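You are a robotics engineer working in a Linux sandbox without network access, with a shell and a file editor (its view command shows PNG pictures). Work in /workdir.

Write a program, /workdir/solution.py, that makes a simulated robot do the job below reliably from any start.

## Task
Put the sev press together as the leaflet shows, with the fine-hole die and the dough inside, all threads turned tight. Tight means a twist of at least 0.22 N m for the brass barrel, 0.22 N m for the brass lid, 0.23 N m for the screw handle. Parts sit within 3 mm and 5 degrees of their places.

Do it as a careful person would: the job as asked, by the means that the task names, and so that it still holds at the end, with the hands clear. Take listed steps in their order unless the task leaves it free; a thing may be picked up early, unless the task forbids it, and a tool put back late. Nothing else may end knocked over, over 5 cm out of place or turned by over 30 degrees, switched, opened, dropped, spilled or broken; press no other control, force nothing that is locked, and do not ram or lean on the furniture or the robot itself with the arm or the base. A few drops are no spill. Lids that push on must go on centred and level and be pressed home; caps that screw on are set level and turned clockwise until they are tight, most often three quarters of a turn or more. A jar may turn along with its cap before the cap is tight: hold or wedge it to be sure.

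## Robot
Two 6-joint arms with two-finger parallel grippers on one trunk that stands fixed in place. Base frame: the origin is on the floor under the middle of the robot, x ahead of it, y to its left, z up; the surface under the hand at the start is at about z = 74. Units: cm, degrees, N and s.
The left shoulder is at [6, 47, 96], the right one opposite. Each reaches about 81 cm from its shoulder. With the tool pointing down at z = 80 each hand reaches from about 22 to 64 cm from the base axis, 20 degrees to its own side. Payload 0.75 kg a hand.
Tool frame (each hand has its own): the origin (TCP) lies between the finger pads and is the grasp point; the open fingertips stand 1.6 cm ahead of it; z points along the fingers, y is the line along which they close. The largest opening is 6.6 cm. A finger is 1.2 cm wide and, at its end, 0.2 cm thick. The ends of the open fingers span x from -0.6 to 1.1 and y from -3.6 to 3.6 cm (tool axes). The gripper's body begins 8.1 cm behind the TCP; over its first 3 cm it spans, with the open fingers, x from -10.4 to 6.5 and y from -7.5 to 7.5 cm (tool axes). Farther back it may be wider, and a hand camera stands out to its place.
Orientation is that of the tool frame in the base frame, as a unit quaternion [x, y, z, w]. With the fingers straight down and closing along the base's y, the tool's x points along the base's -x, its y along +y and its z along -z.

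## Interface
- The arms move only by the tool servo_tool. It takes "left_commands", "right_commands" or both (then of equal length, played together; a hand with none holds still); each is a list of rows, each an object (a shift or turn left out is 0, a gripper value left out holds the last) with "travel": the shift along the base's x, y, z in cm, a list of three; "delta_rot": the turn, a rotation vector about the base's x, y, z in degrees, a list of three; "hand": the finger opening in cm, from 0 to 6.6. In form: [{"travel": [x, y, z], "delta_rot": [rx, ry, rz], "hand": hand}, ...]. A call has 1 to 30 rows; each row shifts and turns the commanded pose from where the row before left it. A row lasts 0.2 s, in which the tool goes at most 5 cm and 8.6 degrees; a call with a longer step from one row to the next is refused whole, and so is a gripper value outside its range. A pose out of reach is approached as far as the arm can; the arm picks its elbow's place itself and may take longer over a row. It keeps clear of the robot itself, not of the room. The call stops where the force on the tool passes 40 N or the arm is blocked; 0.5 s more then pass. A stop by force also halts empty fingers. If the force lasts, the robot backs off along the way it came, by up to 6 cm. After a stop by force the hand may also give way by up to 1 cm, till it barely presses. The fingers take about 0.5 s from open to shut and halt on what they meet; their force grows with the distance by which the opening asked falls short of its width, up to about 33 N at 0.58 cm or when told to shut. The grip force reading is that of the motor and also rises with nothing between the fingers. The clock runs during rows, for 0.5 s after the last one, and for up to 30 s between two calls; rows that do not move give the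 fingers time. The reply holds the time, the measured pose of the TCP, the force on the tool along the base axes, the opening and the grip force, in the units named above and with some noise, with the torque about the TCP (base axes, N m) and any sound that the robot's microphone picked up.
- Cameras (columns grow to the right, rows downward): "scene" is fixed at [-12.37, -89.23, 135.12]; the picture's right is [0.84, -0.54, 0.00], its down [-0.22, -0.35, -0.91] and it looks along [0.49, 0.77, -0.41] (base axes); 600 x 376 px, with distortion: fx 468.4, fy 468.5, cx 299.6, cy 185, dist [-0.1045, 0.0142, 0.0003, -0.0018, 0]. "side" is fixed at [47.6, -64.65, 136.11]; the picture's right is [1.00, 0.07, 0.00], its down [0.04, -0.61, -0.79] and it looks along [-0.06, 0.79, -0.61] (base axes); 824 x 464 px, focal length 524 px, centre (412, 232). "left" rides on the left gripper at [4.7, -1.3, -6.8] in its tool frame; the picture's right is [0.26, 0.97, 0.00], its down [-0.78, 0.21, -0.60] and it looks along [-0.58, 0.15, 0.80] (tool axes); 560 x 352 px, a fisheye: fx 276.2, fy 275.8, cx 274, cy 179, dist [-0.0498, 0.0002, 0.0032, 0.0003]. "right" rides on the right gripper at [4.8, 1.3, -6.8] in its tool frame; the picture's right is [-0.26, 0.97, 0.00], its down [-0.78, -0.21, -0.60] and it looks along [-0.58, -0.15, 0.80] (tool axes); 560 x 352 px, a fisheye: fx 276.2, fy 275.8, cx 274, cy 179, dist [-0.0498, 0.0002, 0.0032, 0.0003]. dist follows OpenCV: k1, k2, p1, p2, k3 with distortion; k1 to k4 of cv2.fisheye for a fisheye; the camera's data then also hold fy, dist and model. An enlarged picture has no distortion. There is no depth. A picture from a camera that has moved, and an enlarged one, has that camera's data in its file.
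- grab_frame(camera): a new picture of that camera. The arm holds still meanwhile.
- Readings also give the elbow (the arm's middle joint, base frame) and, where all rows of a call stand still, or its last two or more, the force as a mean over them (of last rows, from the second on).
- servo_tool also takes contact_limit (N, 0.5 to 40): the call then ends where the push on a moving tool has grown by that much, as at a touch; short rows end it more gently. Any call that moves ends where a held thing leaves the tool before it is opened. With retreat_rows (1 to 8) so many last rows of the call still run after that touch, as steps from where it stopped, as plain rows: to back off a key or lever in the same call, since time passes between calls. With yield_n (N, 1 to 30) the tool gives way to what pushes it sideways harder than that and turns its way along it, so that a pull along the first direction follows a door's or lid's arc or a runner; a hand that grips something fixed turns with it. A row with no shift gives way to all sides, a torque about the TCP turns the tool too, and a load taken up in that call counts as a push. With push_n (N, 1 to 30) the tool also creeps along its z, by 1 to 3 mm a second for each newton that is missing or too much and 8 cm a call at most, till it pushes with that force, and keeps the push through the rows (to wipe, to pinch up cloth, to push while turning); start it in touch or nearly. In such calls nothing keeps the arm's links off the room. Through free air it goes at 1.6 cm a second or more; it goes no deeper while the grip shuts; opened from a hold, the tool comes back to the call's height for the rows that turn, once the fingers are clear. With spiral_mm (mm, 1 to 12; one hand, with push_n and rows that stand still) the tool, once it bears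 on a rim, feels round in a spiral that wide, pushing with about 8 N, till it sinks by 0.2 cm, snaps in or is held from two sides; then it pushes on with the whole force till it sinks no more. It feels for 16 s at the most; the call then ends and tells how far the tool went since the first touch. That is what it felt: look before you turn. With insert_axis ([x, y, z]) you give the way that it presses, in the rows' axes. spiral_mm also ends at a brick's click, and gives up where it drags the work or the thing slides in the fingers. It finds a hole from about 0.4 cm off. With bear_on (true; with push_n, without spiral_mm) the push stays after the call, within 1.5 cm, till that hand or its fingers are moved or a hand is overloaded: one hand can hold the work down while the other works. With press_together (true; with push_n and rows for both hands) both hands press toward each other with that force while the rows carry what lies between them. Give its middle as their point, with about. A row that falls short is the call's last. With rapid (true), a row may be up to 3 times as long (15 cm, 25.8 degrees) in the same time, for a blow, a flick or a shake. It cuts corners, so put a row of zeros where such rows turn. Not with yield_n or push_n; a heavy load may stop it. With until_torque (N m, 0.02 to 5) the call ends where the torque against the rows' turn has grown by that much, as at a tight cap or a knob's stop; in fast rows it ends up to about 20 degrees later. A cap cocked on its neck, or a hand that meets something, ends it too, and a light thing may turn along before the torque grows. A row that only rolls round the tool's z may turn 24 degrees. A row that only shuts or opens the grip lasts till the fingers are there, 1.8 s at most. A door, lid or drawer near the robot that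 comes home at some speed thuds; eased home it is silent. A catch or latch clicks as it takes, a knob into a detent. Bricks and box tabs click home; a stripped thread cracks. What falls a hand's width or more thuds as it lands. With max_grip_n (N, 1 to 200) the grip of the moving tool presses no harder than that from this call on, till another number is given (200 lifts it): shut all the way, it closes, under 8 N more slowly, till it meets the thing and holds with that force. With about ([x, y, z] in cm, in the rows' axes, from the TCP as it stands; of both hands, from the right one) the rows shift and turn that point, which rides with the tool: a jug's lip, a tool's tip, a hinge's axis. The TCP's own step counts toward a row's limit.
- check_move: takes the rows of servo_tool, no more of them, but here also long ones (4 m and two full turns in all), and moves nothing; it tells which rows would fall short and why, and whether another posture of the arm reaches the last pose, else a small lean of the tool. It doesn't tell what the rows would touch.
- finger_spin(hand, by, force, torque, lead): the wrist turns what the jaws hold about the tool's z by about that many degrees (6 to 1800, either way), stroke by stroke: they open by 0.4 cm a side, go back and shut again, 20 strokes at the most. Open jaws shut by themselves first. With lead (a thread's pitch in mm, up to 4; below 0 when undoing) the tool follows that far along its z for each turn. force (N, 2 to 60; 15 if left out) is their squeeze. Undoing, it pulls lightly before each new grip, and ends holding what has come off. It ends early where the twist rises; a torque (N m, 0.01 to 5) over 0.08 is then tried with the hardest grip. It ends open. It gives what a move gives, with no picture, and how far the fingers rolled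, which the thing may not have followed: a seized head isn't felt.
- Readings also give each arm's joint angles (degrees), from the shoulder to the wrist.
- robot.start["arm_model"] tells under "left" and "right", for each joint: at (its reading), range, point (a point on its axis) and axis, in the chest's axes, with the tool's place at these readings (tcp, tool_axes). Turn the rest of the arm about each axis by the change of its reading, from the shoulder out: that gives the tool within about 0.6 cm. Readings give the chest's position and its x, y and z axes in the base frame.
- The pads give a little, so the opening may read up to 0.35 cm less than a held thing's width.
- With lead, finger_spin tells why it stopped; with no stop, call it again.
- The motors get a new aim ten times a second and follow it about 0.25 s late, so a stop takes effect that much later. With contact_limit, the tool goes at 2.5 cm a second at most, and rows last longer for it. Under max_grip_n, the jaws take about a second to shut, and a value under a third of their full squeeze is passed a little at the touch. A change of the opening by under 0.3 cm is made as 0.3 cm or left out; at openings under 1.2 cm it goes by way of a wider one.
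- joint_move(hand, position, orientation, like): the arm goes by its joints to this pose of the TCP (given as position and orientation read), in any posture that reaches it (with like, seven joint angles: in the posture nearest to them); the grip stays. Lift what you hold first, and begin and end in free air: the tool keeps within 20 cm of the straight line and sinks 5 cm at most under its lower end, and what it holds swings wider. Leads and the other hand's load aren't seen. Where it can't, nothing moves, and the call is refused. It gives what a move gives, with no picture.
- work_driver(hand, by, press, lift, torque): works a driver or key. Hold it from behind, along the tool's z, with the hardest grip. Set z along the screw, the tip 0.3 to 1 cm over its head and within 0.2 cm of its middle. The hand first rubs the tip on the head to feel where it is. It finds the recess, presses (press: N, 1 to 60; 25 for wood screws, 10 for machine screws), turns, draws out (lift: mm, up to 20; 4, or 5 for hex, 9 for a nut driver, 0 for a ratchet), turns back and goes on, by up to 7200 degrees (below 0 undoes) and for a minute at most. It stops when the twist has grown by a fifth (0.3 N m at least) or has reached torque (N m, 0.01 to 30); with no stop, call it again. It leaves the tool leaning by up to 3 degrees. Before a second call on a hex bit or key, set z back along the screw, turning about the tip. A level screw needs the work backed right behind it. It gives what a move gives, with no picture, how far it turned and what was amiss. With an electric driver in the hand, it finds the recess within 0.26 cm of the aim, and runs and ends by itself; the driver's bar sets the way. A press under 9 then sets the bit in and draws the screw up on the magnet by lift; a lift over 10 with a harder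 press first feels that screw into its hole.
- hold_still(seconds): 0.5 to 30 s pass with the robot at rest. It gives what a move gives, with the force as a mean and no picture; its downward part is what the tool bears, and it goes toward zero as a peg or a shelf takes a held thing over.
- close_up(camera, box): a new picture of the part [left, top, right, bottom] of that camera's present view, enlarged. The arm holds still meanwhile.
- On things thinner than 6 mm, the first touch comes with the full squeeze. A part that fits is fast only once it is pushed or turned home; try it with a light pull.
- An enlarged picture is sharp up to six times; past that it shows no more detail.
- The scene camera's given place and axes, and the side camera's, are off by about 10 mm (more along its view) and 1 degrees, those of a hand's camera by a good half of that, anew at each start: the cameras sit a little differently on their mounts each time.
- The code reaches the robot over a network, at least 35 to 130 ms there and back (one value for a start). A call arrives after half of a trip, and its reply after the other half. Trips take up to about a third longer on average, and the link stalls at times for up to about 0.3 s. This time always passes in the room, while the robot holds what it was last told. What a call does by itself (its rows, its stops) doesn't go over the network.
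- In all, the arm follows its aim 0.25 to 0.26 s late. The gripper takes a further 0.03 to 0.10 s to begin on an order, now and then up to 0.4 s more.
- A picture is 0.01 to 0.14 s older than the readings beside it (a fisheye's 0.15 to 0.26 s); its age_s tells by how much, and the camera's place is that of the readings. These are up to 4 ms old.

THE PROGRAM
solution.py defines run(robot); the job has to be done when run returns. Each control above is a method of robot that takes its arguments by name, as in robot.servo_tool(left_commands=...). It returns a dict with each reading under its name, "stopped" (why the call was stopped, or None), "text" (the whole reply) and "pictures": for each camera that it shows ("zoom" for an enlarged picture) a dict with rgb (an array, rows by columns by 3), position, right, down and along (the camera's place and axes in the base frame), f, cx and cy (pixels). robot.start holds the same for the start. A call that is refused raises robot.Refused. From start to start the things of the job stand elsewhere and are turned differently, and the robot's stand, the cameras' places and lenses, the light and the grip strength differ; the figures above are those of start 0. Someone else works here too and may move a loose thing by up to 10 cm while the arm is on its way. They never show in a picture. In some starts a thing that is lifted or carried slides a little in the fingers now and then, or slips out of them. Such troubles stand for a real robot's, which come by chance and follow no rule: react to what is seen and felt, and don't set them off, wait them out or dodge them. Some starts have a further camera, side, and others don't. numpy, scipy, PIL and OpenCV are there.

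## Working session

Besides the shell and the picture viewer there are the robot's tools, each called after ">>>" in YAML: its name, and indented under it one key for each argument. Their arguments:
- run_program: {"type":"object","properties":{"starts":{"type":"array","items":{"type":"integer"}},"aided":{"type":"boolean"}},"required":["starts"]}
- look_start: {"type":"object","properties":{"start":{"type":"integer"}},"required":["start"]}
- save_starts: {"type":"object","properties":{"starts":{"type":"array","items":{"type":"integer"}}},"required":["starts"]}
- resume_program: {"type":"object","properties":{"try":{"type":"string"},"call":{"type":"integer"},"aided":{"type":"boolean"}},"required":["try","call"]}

Start 0 reads:
time: 0.0
left_position: [37.13, 19.04, 98.63]
left_orientation: [0.002, 1.0, 0.007, -0.008]
left_contact_force: [0.0, 0.3, 0.5]
left_torque: [0.02, -0.01, 0.03]
left_opening: 6.59
left_grip_force: 0.0
left_joint angles: [41.9, 13.4, 0.0, 86.6, 0.0, 81.3, 41.6]
left_elbow: [15.48, 38.5, 123.8]
right_position: [34.06, -9.06, 103.16]
right_orientation: [-0.004, 1.0, -0.009, -0.008]
right_contact_force: [0.6, 0.7, 0.1]
right_torque: [-0.01, 0.03, 0.04]
right_opening: 6.59
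right_grip_force: 0.0
right_joint angles: [53.5, 24.2, 0.0, 61.6, 0.1, 95.6, 53.0]
right_elbow: [16.6, -32.81, 120.91]
chest position: [-0.02, -0.0, 96.0]
chest axes: [[1.0, 0.0004, 0.0], [-0.0004, 1.0, 0.0], [0.0, 0.0, 1.0]]
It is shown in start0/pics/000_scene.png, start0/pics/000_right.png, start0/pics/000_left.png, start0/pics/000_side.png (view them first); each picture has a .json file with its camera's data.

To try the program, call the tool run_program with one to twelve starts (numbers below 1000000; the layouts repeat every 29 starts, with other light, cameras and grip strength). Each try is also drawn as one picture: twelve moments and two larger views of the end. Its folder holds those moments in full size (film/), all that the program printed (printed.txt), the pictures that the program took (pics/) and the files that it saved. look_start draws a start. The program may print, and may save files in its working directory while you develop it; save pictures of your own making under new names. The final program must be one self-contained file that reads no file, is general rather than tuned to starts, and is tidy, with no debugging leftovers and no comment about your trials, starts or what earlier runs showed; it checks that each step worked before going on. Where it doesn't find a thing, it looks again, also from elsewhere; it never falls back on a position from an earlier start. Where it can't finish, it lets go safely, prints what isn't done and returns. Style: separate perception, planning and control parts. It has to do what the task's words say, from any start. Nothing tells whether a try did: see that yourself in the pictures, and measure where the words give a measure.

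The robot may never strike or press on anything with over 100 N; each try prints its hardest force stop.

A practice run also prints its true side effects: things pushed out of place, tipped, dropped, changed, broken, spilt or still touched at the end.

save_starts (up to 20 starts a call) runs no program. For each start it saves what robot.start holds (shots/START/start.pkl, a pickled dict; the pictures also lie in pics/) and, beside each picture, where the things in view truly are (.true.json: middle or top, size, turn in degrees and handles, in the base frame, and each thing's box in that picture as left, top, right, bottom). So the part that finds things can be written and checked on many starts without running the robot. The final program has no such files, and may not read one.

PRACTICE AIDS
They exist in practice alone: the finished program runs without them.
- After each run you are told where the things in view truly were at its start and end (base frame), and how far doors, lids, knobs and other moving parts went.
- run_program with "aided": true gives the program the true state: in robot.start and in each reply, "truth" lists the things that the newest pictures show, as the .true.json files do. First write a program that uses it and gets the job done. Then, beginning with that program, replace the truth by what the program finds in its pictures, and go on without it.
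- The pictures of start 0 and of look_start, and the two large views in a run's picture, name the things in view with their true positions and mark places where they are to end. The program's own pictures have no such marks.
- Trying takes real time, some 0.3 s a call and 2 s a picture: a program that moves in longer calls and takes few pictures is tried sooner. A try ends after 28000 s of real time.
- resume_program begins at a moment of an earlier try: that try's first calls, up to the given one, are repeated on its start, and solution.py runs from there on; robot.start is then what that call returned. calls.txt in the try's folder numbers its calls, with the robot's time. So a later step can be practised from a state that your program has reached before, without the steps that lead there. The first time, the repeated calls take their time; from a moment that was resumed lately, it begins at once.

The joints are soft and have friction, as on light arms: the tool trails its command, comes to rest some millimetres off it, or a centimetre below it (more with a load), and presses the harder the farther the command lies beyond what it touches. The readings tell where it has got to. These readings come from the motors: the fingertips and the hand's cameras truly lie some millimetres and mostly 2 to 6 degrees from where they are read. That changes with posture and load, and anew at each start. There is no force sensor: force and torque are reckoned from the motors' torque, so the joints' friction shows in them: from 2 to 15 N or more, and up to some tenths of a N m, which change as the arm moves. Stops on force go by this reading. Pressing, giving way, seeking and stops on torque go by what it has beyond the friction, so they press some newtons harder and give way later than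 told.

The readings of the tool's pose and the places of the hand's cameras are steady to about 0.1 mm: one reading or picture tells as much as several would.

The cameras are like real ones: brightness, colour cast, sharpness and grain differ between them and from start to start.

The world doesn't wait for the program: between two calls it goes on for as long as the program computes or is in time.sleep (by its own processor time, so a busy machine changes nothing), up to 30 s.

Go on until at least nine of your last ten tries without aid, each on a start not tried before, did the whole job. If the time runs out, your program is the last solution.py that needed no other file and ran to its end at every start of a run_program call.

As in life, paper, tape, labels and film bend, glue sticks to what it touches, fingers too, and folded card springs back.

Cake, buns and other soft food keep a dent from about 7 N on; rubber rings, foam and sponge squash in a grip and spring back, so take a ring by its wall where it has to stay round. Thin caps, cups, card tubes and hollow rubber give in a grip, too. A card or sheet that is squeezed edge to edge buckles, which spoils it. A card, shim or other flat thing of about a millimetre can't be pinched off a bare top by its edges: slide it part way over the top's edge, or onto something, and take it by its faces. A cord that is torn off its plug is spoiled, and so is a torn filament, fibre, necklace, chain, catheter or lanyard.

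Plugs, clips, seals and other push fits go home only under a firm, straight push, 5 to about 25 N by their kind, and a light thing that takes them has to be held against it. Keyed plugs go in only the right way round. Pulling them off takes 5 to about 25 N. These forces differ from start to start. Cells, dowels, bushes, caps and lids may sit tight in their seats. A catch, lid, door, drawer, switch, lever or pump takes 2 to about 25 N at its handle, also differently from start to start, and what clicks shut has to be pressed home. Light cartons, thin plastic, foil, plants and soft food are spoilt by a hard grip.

```bash
cd /workdir; ls -laR . | head -50; cat start0/pics/*.json; nproc; free -g; python3 --version
```

```text
.:
total 16
drwxr-xr-x  4 agent agent 4096 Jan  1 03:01 .
drwxr-xr-x 22 root  root  4096 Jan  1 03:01 ..
drwxr-xr-x  2 agent agent 4096 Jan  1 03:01 pics
drwxr-xr-x  3 agent agent 4096 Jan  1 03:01 start0

./pics:
total 8
drwxr-xr-x 2 agent agent 4096 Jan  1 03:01 .
drwxr-xr-x 4 agent agent 4096 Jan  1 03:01 ..

./start0:
total 12
drwxr-xr-x 3 agent agent 4096 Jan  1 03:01 .
drwxr-xr-x 4 agent agent 4096 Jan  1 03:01 ..
drwxr-xr-x 2 agent agent 4096 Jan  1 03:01 pics

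./start0/pics:
total 1372
drwxr-xr-x 2 agent agent   4096 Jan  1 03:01 .
drwxr-xr-x 3 agent agent   4096 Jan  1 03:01 ..
-rw-r--r-- 1 agent agent    270 Jan  1  1970 000_left.json
-rw-r--r-- 1 agent agent 287486 Jan  1  1970 000_left.png
-rw-r--r-- 1 agent agent    273 Jan  1  1970 000_right.json
-rw-r--r-- 1 agent agent 329593 Jan  1  1970 000_right.png
-rw-r--r-- 1 agent agent    275 Jan  1  1970 000_scene.json
-rw-r--r-- 1 agent agent 293512 Jan  1  1970 000_scene.png
-rw-r--r-- 1 agent agent    195 Jan  1  1970 000_side.json
-rw-r--r-- 1 agent agent 460876 Jan  1  1970 000_side.png
{"position": [32.47, 17.71, 105.5], "right": [-0.2524, 0.9674, 0.0181], "down": [0.786, 0.1942, 0.5869], "along": [0.5642, 0.1624, -0.8095], "f": 276.2, "cx": 274.0, "cy": 179.0, "fy": 275.8, "dist": [-0.0498, 0.0002, 0.0032, 0.0003], "model": "fisheye", "age_s": 0.188}{"position": [29.33, -7.68, 110.03], "right": [0.2481, 0.9685, -0.0209], "down": [0.7862, -0.1887, 0.5884], "along": [0.566, -0.1625, -0.8083], "f": 276.2, "cx": 274.0, "cy": 179.0, "fy": 275.8, "dist": [-0.0498, 0.0002, 0.0032, 0.0003], "model": "fisheye", "age_s": 0.172}{"position": [-12.37, -89.23, 135.12], "right": [0.8428, -0.5383, 0.0], "down": [-0.222, -0.3476, -0.911], "along": [0.4903, 0.7678, -0.4124], "f": 468.4, "cx": 299.6, "cy": 185.0, "fy": 468.5, "dist": [-0.1045, 0.0142, 0.0003, -0.0018, 0], "model": "radial", "age_s": 0.074}{"position": [47.6, -64.65, 136.11], "right": [0.9973, 0.0736, 0.0], "down": [0.0447, -0.6061, -0.7941], "along": [-0.0585, 0.7919, -0.6078], "f": 524.4, "cx": 412.0, "cy": 232.0, "age_s": 0.101}2
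               total        used        free      shared  buff/cache   available
Mem:               3           0           3           0           0           3
Swap:              0           0           0
Python 3.13.15
```

View /workdir/start0/pics/000_scene.png

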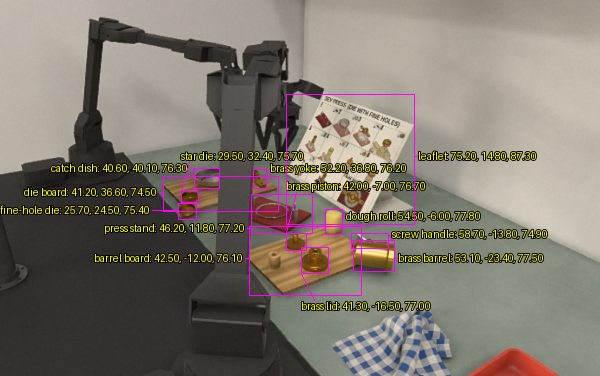

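View /workdir/start0/pics/000_side.png

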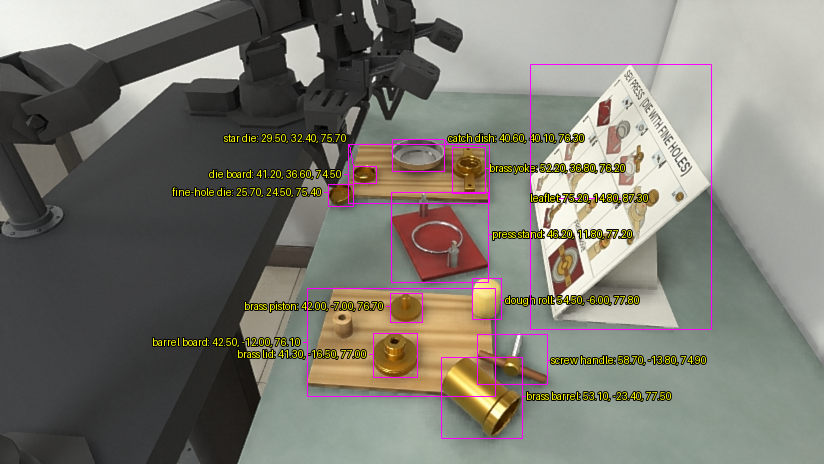

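View /workdir/start0/pics/000_left.png

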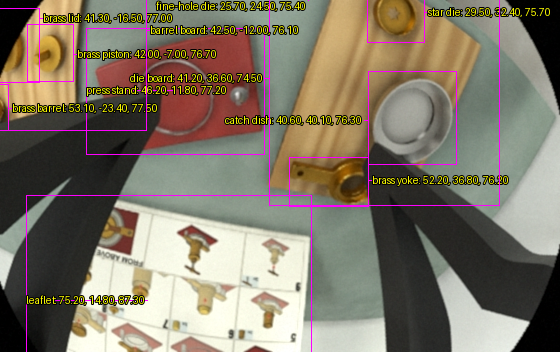

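View /workdir/start0/pics/000_right.png

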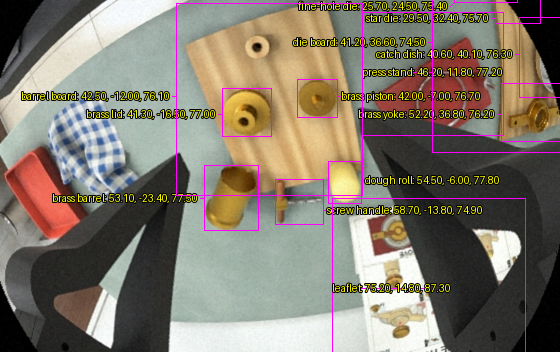

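>>> save_starts:
  starts: [0,1,2,3,4,5,6,7,8,9,10,11,12,13,14,15,16,17,18,19]

```text
shots/0: start.pkl, pics/000_scene.true.json, pics/000_right.true.json, pics/000_left.true.json, pics/000_side.true.json
shots/1: start.pkl, pics/000_scene.true.json, pics/000_right.true.json, pics/000_left.true.json, pics/000_side.true.json
shots/2: start.pkl, pics/000_scene.true.json, pics/000_right.true.json, pics/000_left.true.json, pics/000_side.true.json
shots/3: start.pkl, pics/000_scene.true.json, pics/000_right.true.json, pics/000_left.true.json, pics/000_side.true.json
shots/4: start.pkl, pics/000_scene.true.json, pics/000_right.true.json, pics/000_left.true.json, pics/000_side.true.json
shots/5: start.pkl, pics/000_scene.true.json, pics/000_right.true.json, pics/000_left.true.json, pics/000_side.true.json
shots/6: start.pkl, pics/000_scene.true.json, pics/000_right.true.json, pics/000_left.true.json, pics/000_side.true.json
shots/7: start.pkl, pics/000_scene.true.json, pics/000_right.true.json, pics/000_left.true.json, pics/000_side.true.json
shots/8: start.pkl, pics/000_scene.true.json, pics/000_right.true.json, pics/000_left.true.json, pics/000_side.true.json
shots/9: start.pkl, pics/000_scene.true.json, pics/000_right.true.json, pics/000_left.true.json, pics/000_side.true.json
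shots/10: start.pkl, pics/000_scene.true.json, pics/000_right.true.json, pics/000_left.true.json, pics/000_side.true.json
shots/11: start.pkl, pics/000_scene.true.json, pics/000_right.true.json, pics/000_left.true.json, pics/000_side.true.json
shots/12: start.pkl, pics/000_scene.true.json, pics/000_right.true.json, pics/000_left.true.json, pics/000_side.true.json
shots/13: start.pkl, pics/000_scene.true.json, pics/000_right.true.json, pics/000_left.true.json, pics/000_side.true.json
shots/14: start.pkl, pics/000_scene.true.json, pics/000_right.true.json, pics/000_left.true.json, pics/000_side.true.json
shots/15: start.pkl, pics/000_scene.true.json, pics/000_right.true.json, pics/000_left.true.json, pics/000_side.true.json
shots/16: start.pkl, pics/000_scene.true.json, pics/000_right.true.json, pics/000_left.true.json, pics/000_side.true.json
shots/17: start.pkl, pics/000_scene.true.json, pics/000_right.true.json, pics/000_left.true.json, pics/000_side.true.json
shots/18: start.pkl, pics/000_scene.true.json, pics/000_right.true.json, pics/000_left.true.json, pics/000_side.true.json
shots/19: start.pkl, pics/000_scene.true.json, pics/000_right.true.json, pics/000_left.true.json, pics/000_side.true.json
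```

>>> look_start:
  start: 1

```text
time: 0.0
left_position: [28.14, 6.65, 107.67]
left_orientation: [0.002, 1.0, 0.01, -0.006]
left_contact_force: [-0.2, -0.4, 0.5]
left_torque: [-0.04, -0.02, 0.03]
left_opening: 6.6
left_grip_force: 0.1
left_joint angles: [61.2, 22.9, 0.0, 54.8, 0.1, 103.6, 61.0]
left_elbow: [14.3, 31.89, 121.3]
right_position: [35.98, -26.23, 106.46]
right_orientation: [-0.002, 1.0, -0.006, -0.008]
right_contact_force: [0.5, -0.5, 0.2]
right_torque: [-0.03, 0.05, -0.02]
right_opening: 6.6
right_grip_force: 0.1
right_joint angles: [34.7, 1.7, 0.0, 87.1, 0.0, 92.3, 34.4]
right_elbow: [11.59, -43.09, 125.81]
chest position: [0.01, 0.02, 96.0]
chest axes: [[1.0, 0.0, 0.0], [0.0, 1.0, 0.0], [0.0, 0.0, 1.0]]
pictures: runs/002_start1/pics/000_scene.png, runs/002_start1/pics/000_right.png, runs/002_start1/pics/000_left.png, runs/002_start1/pics/000_side.png
```

>>> save_starts:
  starts: [20,21,22,23,24,25,26,27,28]

```text
shots/20: start.pkl, pics/000_scene.true.json, pics/000_right.true.json, pics/000_left.true.json, pics/000_side.true.json
shots/21: start.pkl, pics/000_scene.true.json, pics/000_right.true.json, pics/000_left.true.json, pics/000_side.true.json
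shots/22: start.pkl, pics/000_scene.true.json, pics/000_right.true.json, pics/000_left.true.json, pics/000_side.true.json
shots/23: start.pkl, pics/000_scene.true.json, pics/000_right.true.json, pics/000_left.true.json, pics/000_side.true.json
shots/24: start.pkl, pics/000_scene.true.json, pics/000_right.true.json, pics/000_left.true.json, pics/000_side.true.json
shots/25: start.pkl, pics/000_scene.true.json, pics/000_right.true.json, pics/000_left.true.json, pics/000_side.true.json
shots/26: start.pkl, pics/000_scene.true.json, pics/000_right.true.json, pics/000_left.true.json, pics/000_side.true.json
shots/27: start.pkl, pics/000_scene.true.json, pics/000_right.true.json, pics/000_left.true.json, pics/000_side.true.json
shots/28: start.pkl, pics/000_scene.true.json, pics/000_right.true.json, pics/000_left.true.json, pics/000_side.true.json
```

```bash
cd /workdir; ls shots/0 shots/0/pics; cat shots/0/pics/000_side.true.json; python3 -c "
import pickle
d=pickle.load(open('shots/0/start.pkl','rb'))
for k,v in d.items():
    if k=='pictures':
        for c,p in v.items(): print(c,{kk:(vv if kk!='rgb' else vv.shape) for kk,vv in p.items()})
    else: print(k,v)
"; pip list 2>/dev/null
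```

```text
shots/0:
pics
start.pkl

shots/0/pics:
000_left.json
000_left.png
000_left.true.json
000_right.json
000_right.png
000_right.true.json
000_scene.json
000_scene.png
000_scene.true.json
000_side.json
000_side.png
000_side.true.json
{"time_s": 0.0, "things": [{"name": "press stand", "centre": [46.2, 11.8, 77.2], "size": [19.0, 12.5, 6.4], "yaw": -67.0, "tilt": 0, "foot_top_z": [74.0, 80.4], "box": [391, 192, 488, 282]}, {"name": "catch dish", "centre": [40.6, 40.1, 76.3], "size": [11.8, 11.8, 2.7], "yaw": -89.0, "tilt": 0, "foot_top_z": [75.0, 77.7], "box": [392, 139, 444, 171]}, {"name": "brass yoke", "centre": [52.2, 36.8, 76.2], "size": [17.9, 7.2, 2.4], "yaw": -89.0, "tilt": 0, "foot_top_z": [75.0, 77.4], "box": [452, 147, 485, 193]}, {"name": "fine-hole die", "centre": [25.7, 24.5, 75.4], "size": [5.0, 5.0, 1.4], "yaw": 64.0, "tilt": 17, "foot_top_z": [73.9, 76.9], "box": [328, 184, 353, 206]}, {"name": "dough roll", "centre": [54.5, -6.0, 77.8], "size": [4.2, 4.2, 5.6], "yaw": -77.0, "tilt": 0, "foot_top_z": [75.0, 80.6], "box": [472, 278, 501, 319]}, {"name": "brass piston", "centre": [42.0, -7.0, 76.7], "size": [5.0, 5.0, 3.4], "yaw": -90.0, "tilt": 0, "foot_top_z": [75.0, 78.4], "box": [390, 293, 422, 322]}, {"name": "brass barrel", "centre": [53.1, -23.4, 77.5], "size": [6.4, 6.4, 8.6], "yaw": 10.0, "tilt": 85, "foot_top_z": [73.7, 81.4], "box": [441, 357, 522, 438]}, {"name": "brass lid", "centre": [41.3, -16.5, 77.0], "size": [6.4, 6.4, 4.0], "yaw": -90.0, "tilt": 0, "foot_top_z": [75.0, 79.0], "box": [373, 333, 417, 377]}, {"name": "screw handle", "centre": [58.7, -13.8, 74.9], "size": [10.0, 2.4, 7.8], "yaw": -16.0, "tilt": 83, "foot_top_z": [72.6, 77.3], "box": [477, 334, 547, 384]}, {"name": "star die", "centre": [29.5, 32.4, 75.7], "size": [5.0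, 5.0, 1.4], "yaw": -89.0, "tilt": 0, "foot_top_z": [75.0, 76.4], "box": [353, 166, 376, 183]}, {"name": "die board", "centre": [41.2, 36.6, 74.5], "size": [22.0, 30.0, 1.0], "yaw": -89.0, "tilt": 0, "foot_top_z": [74.0, 75.0], "box": [348, 144, 489, 203]}, {"name": "barrel board", "centre": [42.5, -12.0, 76.1], "size": [19.0, 26.0, 4.2], "yaw": -90.0, "tilt": 0, "foot_top_z": [74.0, 78.2], "box": [307, 288, 495, 396]}, {"name": "leaflet", "centre": [75.2, 14.8, 87.3], "size": [42.0, 19.3, 26.5], "yaw": -91.0, "tilt": 0, "foot_top_z": [74.0, 100.5], "box": [530, 64, 711, 329]}]}stopped None
text time: 0.0
left_position: [37.13, 19.04, 98.63]
left_orientation: [0.002, 1.0, 0.007, -0.008]
left_contact_force: [0.0, 0.3, 0.5]
left_torque: [0.02, -0.01, 0.03]
left_opening: 6.59
left_grip_force: 0.0
left_joint angles: [41.9, 13.4, 0.0, 86.6, 0.0, 81.3, 41.6]
left_elbow: [15.48, 38.5, 123.8]
right_position: [34.06, -9.06, 103.16]
right_orientation: [-0.004, 1.0, -0.009, -0.008]
right_contact_force: [0.6, 0.7, 0.1]
right_torque: [-0.01, 0.03, 0.04]
right_opening: 6.59
right_grip_force: 0.0
right_joint angles: [53.5, 24.2, 0.0, 61.6, 0.1, 95.6, 53.0]
right_elbow: [16.6, -32.81, 120.91]
chest position: [-0.02, -0.0, 96.0]
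chest axes: [[1.0, 0.0004, 0.0], [-0.0004, 1.0, 0.0], [0.0, 0.0, 1.0]]
time 0.0
left_position [37.13, 19.04, 98.63]
left_orientation [0.002, 1.0, 0.007, -0.008]
left_contact_force [0.0, 0.3, 0.5]
left_torque [0.02, -0.01, 0.03]
left_opening 6.59
left_grip_force 0.0
left_joint angles [41.9, 13.4, 0.0, 86.6, 0.0, 81.3, 41.6]
left_elbow [15.48, 38.5, 123.8]
right_position [34.06, -9.06, 103.16]
right_orientation [-0.004, 1.0, -0.009, -0.008]
right_contact_force [0.6, 0.7, 0.1]
right_torque [-0.01, 0.03, 0.04]
right_opening 6.59
right_grip_force 0.0
right_joint angles [53.5, 24.2, 0.0, 61.6, 0.1, 95.6, 53.0]
right_elbow [16.6, -32.81, 120.91]
chest position [-0.02, -0.0, 96.0]
chest axes [[1.0, 0.0004, 0.0], [-0.0004, 1.0, 0.0], [0.0, 0.0, 1.0]]
scene {'position': array([-12.37, -89.23, 135.12]), 'right': array([ 0.8428, -0.5383,  0.    ]), 'down': array([-0.222 , -0.3476, -0.911 ]), 'along': array([ 0.4903,  0.7678, -0.4124]), 'f': 468.4, 'cx': 299.6, 'cy': 185.0, 'fy': 468.5, 'dist': array([-0.1045,  0.0142,  0.0003, -0.0018,  0.    ]), 'model': 'radial', 'age_s': 0.074, 'rgb': (376, 600, 3)}
right {'position': array([ 29.33,  -7.68, 110.03]), 'right': array([ 0.2481,  0.9685, -0.0209]), 'down': array([ 0.7862, -0.1887,  0.5884]), 'along': array([ 0.566 , -0.1625, -0.8083]), 'f': 276.2, 'cx': 274.0, 'cy': 179.0, 'fy': 275.8, 'dist': array([-0.0498,  0.0002,  0.0032,  0.0003]), 'model': 'fisheye', 'age_s': 0.172, 'rgb': (352, 560, 3)}
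left {'position': array([ 32.47,  17.71, 105.5 ]), 'right': array([-0.2524,  0.9674,  0.0181]), 'down': array([0.786 , 0.1942, 0.5869]), 'along': array([ 0.5642,  0.1624, -0.8095]), 'f': 276.2, 'cx': 274.0, 'cy': 179.0, 'fy': 275.8, 'dist': array([-0.0498,  0.0002,  0.0032,  0.0003]), 'model': 'fisheye', 'age_s': 0.188, 'rgb': (352, 560, 3)}
side {'position': array([ 47.6 , -64.65, 136.11]), 'right': array([0.9973, 0.0736, 0.    ]), 'down': array([ 0.0447, -0.6061, -0.7941]), 'along': array([-0.0585,  0.7919, -0.6078]), 'f': 524.4, 'cx': 412.0, 'cy': 232.0, 'age_s': 0.101, 'rgb': (464, 824, 3)}
arm_model {'left': {'at': [41.91, 13.4, 0.0, 86.56, 0.04, 81.33, 41.65], 'range': [[-175.0, 175.0], [-104.0, 70.0], [0.0, 0.0], [2.0, 178.0], [-175.0, 175.0], [-105.0, 126.0], [-175.0, 175.0]], 'point': [[6.0, 47.0, -4.8], [6.0, 47.0, 0.0], [6.0, 47.0, 0.0], [15.48, 38.49, 27.8], [30.14, 25.33, 24.35], [37.47, 18.75, 22.62], [37.29, 18.9, 12.15]], 'axis': [[0.0, 0.0, -1.0], [0.668, 0.7442, 0.0], [0.0, 0.0, 0.0], [0.668, 0.7442, 0.0], [-0.733, 0.6579, 0.1728], [0.6679, 0.7442, -0.0006], [0.0171, -0.0145, 0.9998]], 'slides': [False, False, False, False, False, False, False], 'tcp': [37.14, 19.04, 2.65], 'tool_axes': [[-0.9999, 0.0036, 0.0163], [0.0038, 0.9999, 0.0144], [-0.0163, 0.0145, -0.9998]]}, 'right': {'at': [53.46, 24.18, 0.0, 61.57, 0.12, 95.61, 52.98], 'range': [[-175.0, 175.0], [-104.0, 70.0], [0.0, 0.0], [2.0, 178.0], [-175.0, 175.0], [-105.0, 126.0], [-175.0, 175.0]], 'point': [[6.0, -47.0, -4.8], [6.0, -47.0, 0.0], [6.0, -47.0, 0.0], [16.55, -32.76, 24.93], [28.43, -16.74, 26.41], [34.36, -8.73, 27.15], [34.2, -8.91, 16.68]], 'axis': [[0.0, 0.0, 1.0], [-0.8034, 0.5954, 0.0], [0.0, 0.0, 0.0], [-0.8034, 0.5954, 0.0], [0.5937, 0.8012, 0.0741], [-0.8035, 0.5953, 0.0021], [-0.0158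, -0.0178, -0.9997]], 'slides': [False, False, False, False, False, False, False], 'tcp': [34.05, -9.08, 7.18], 'tool_axes': [[-0.9999, -0.0076, 0.0151], [-0.0079, 0.9998, -0.0177], [-0.015, -0.0178, -0.9997]]}}
```

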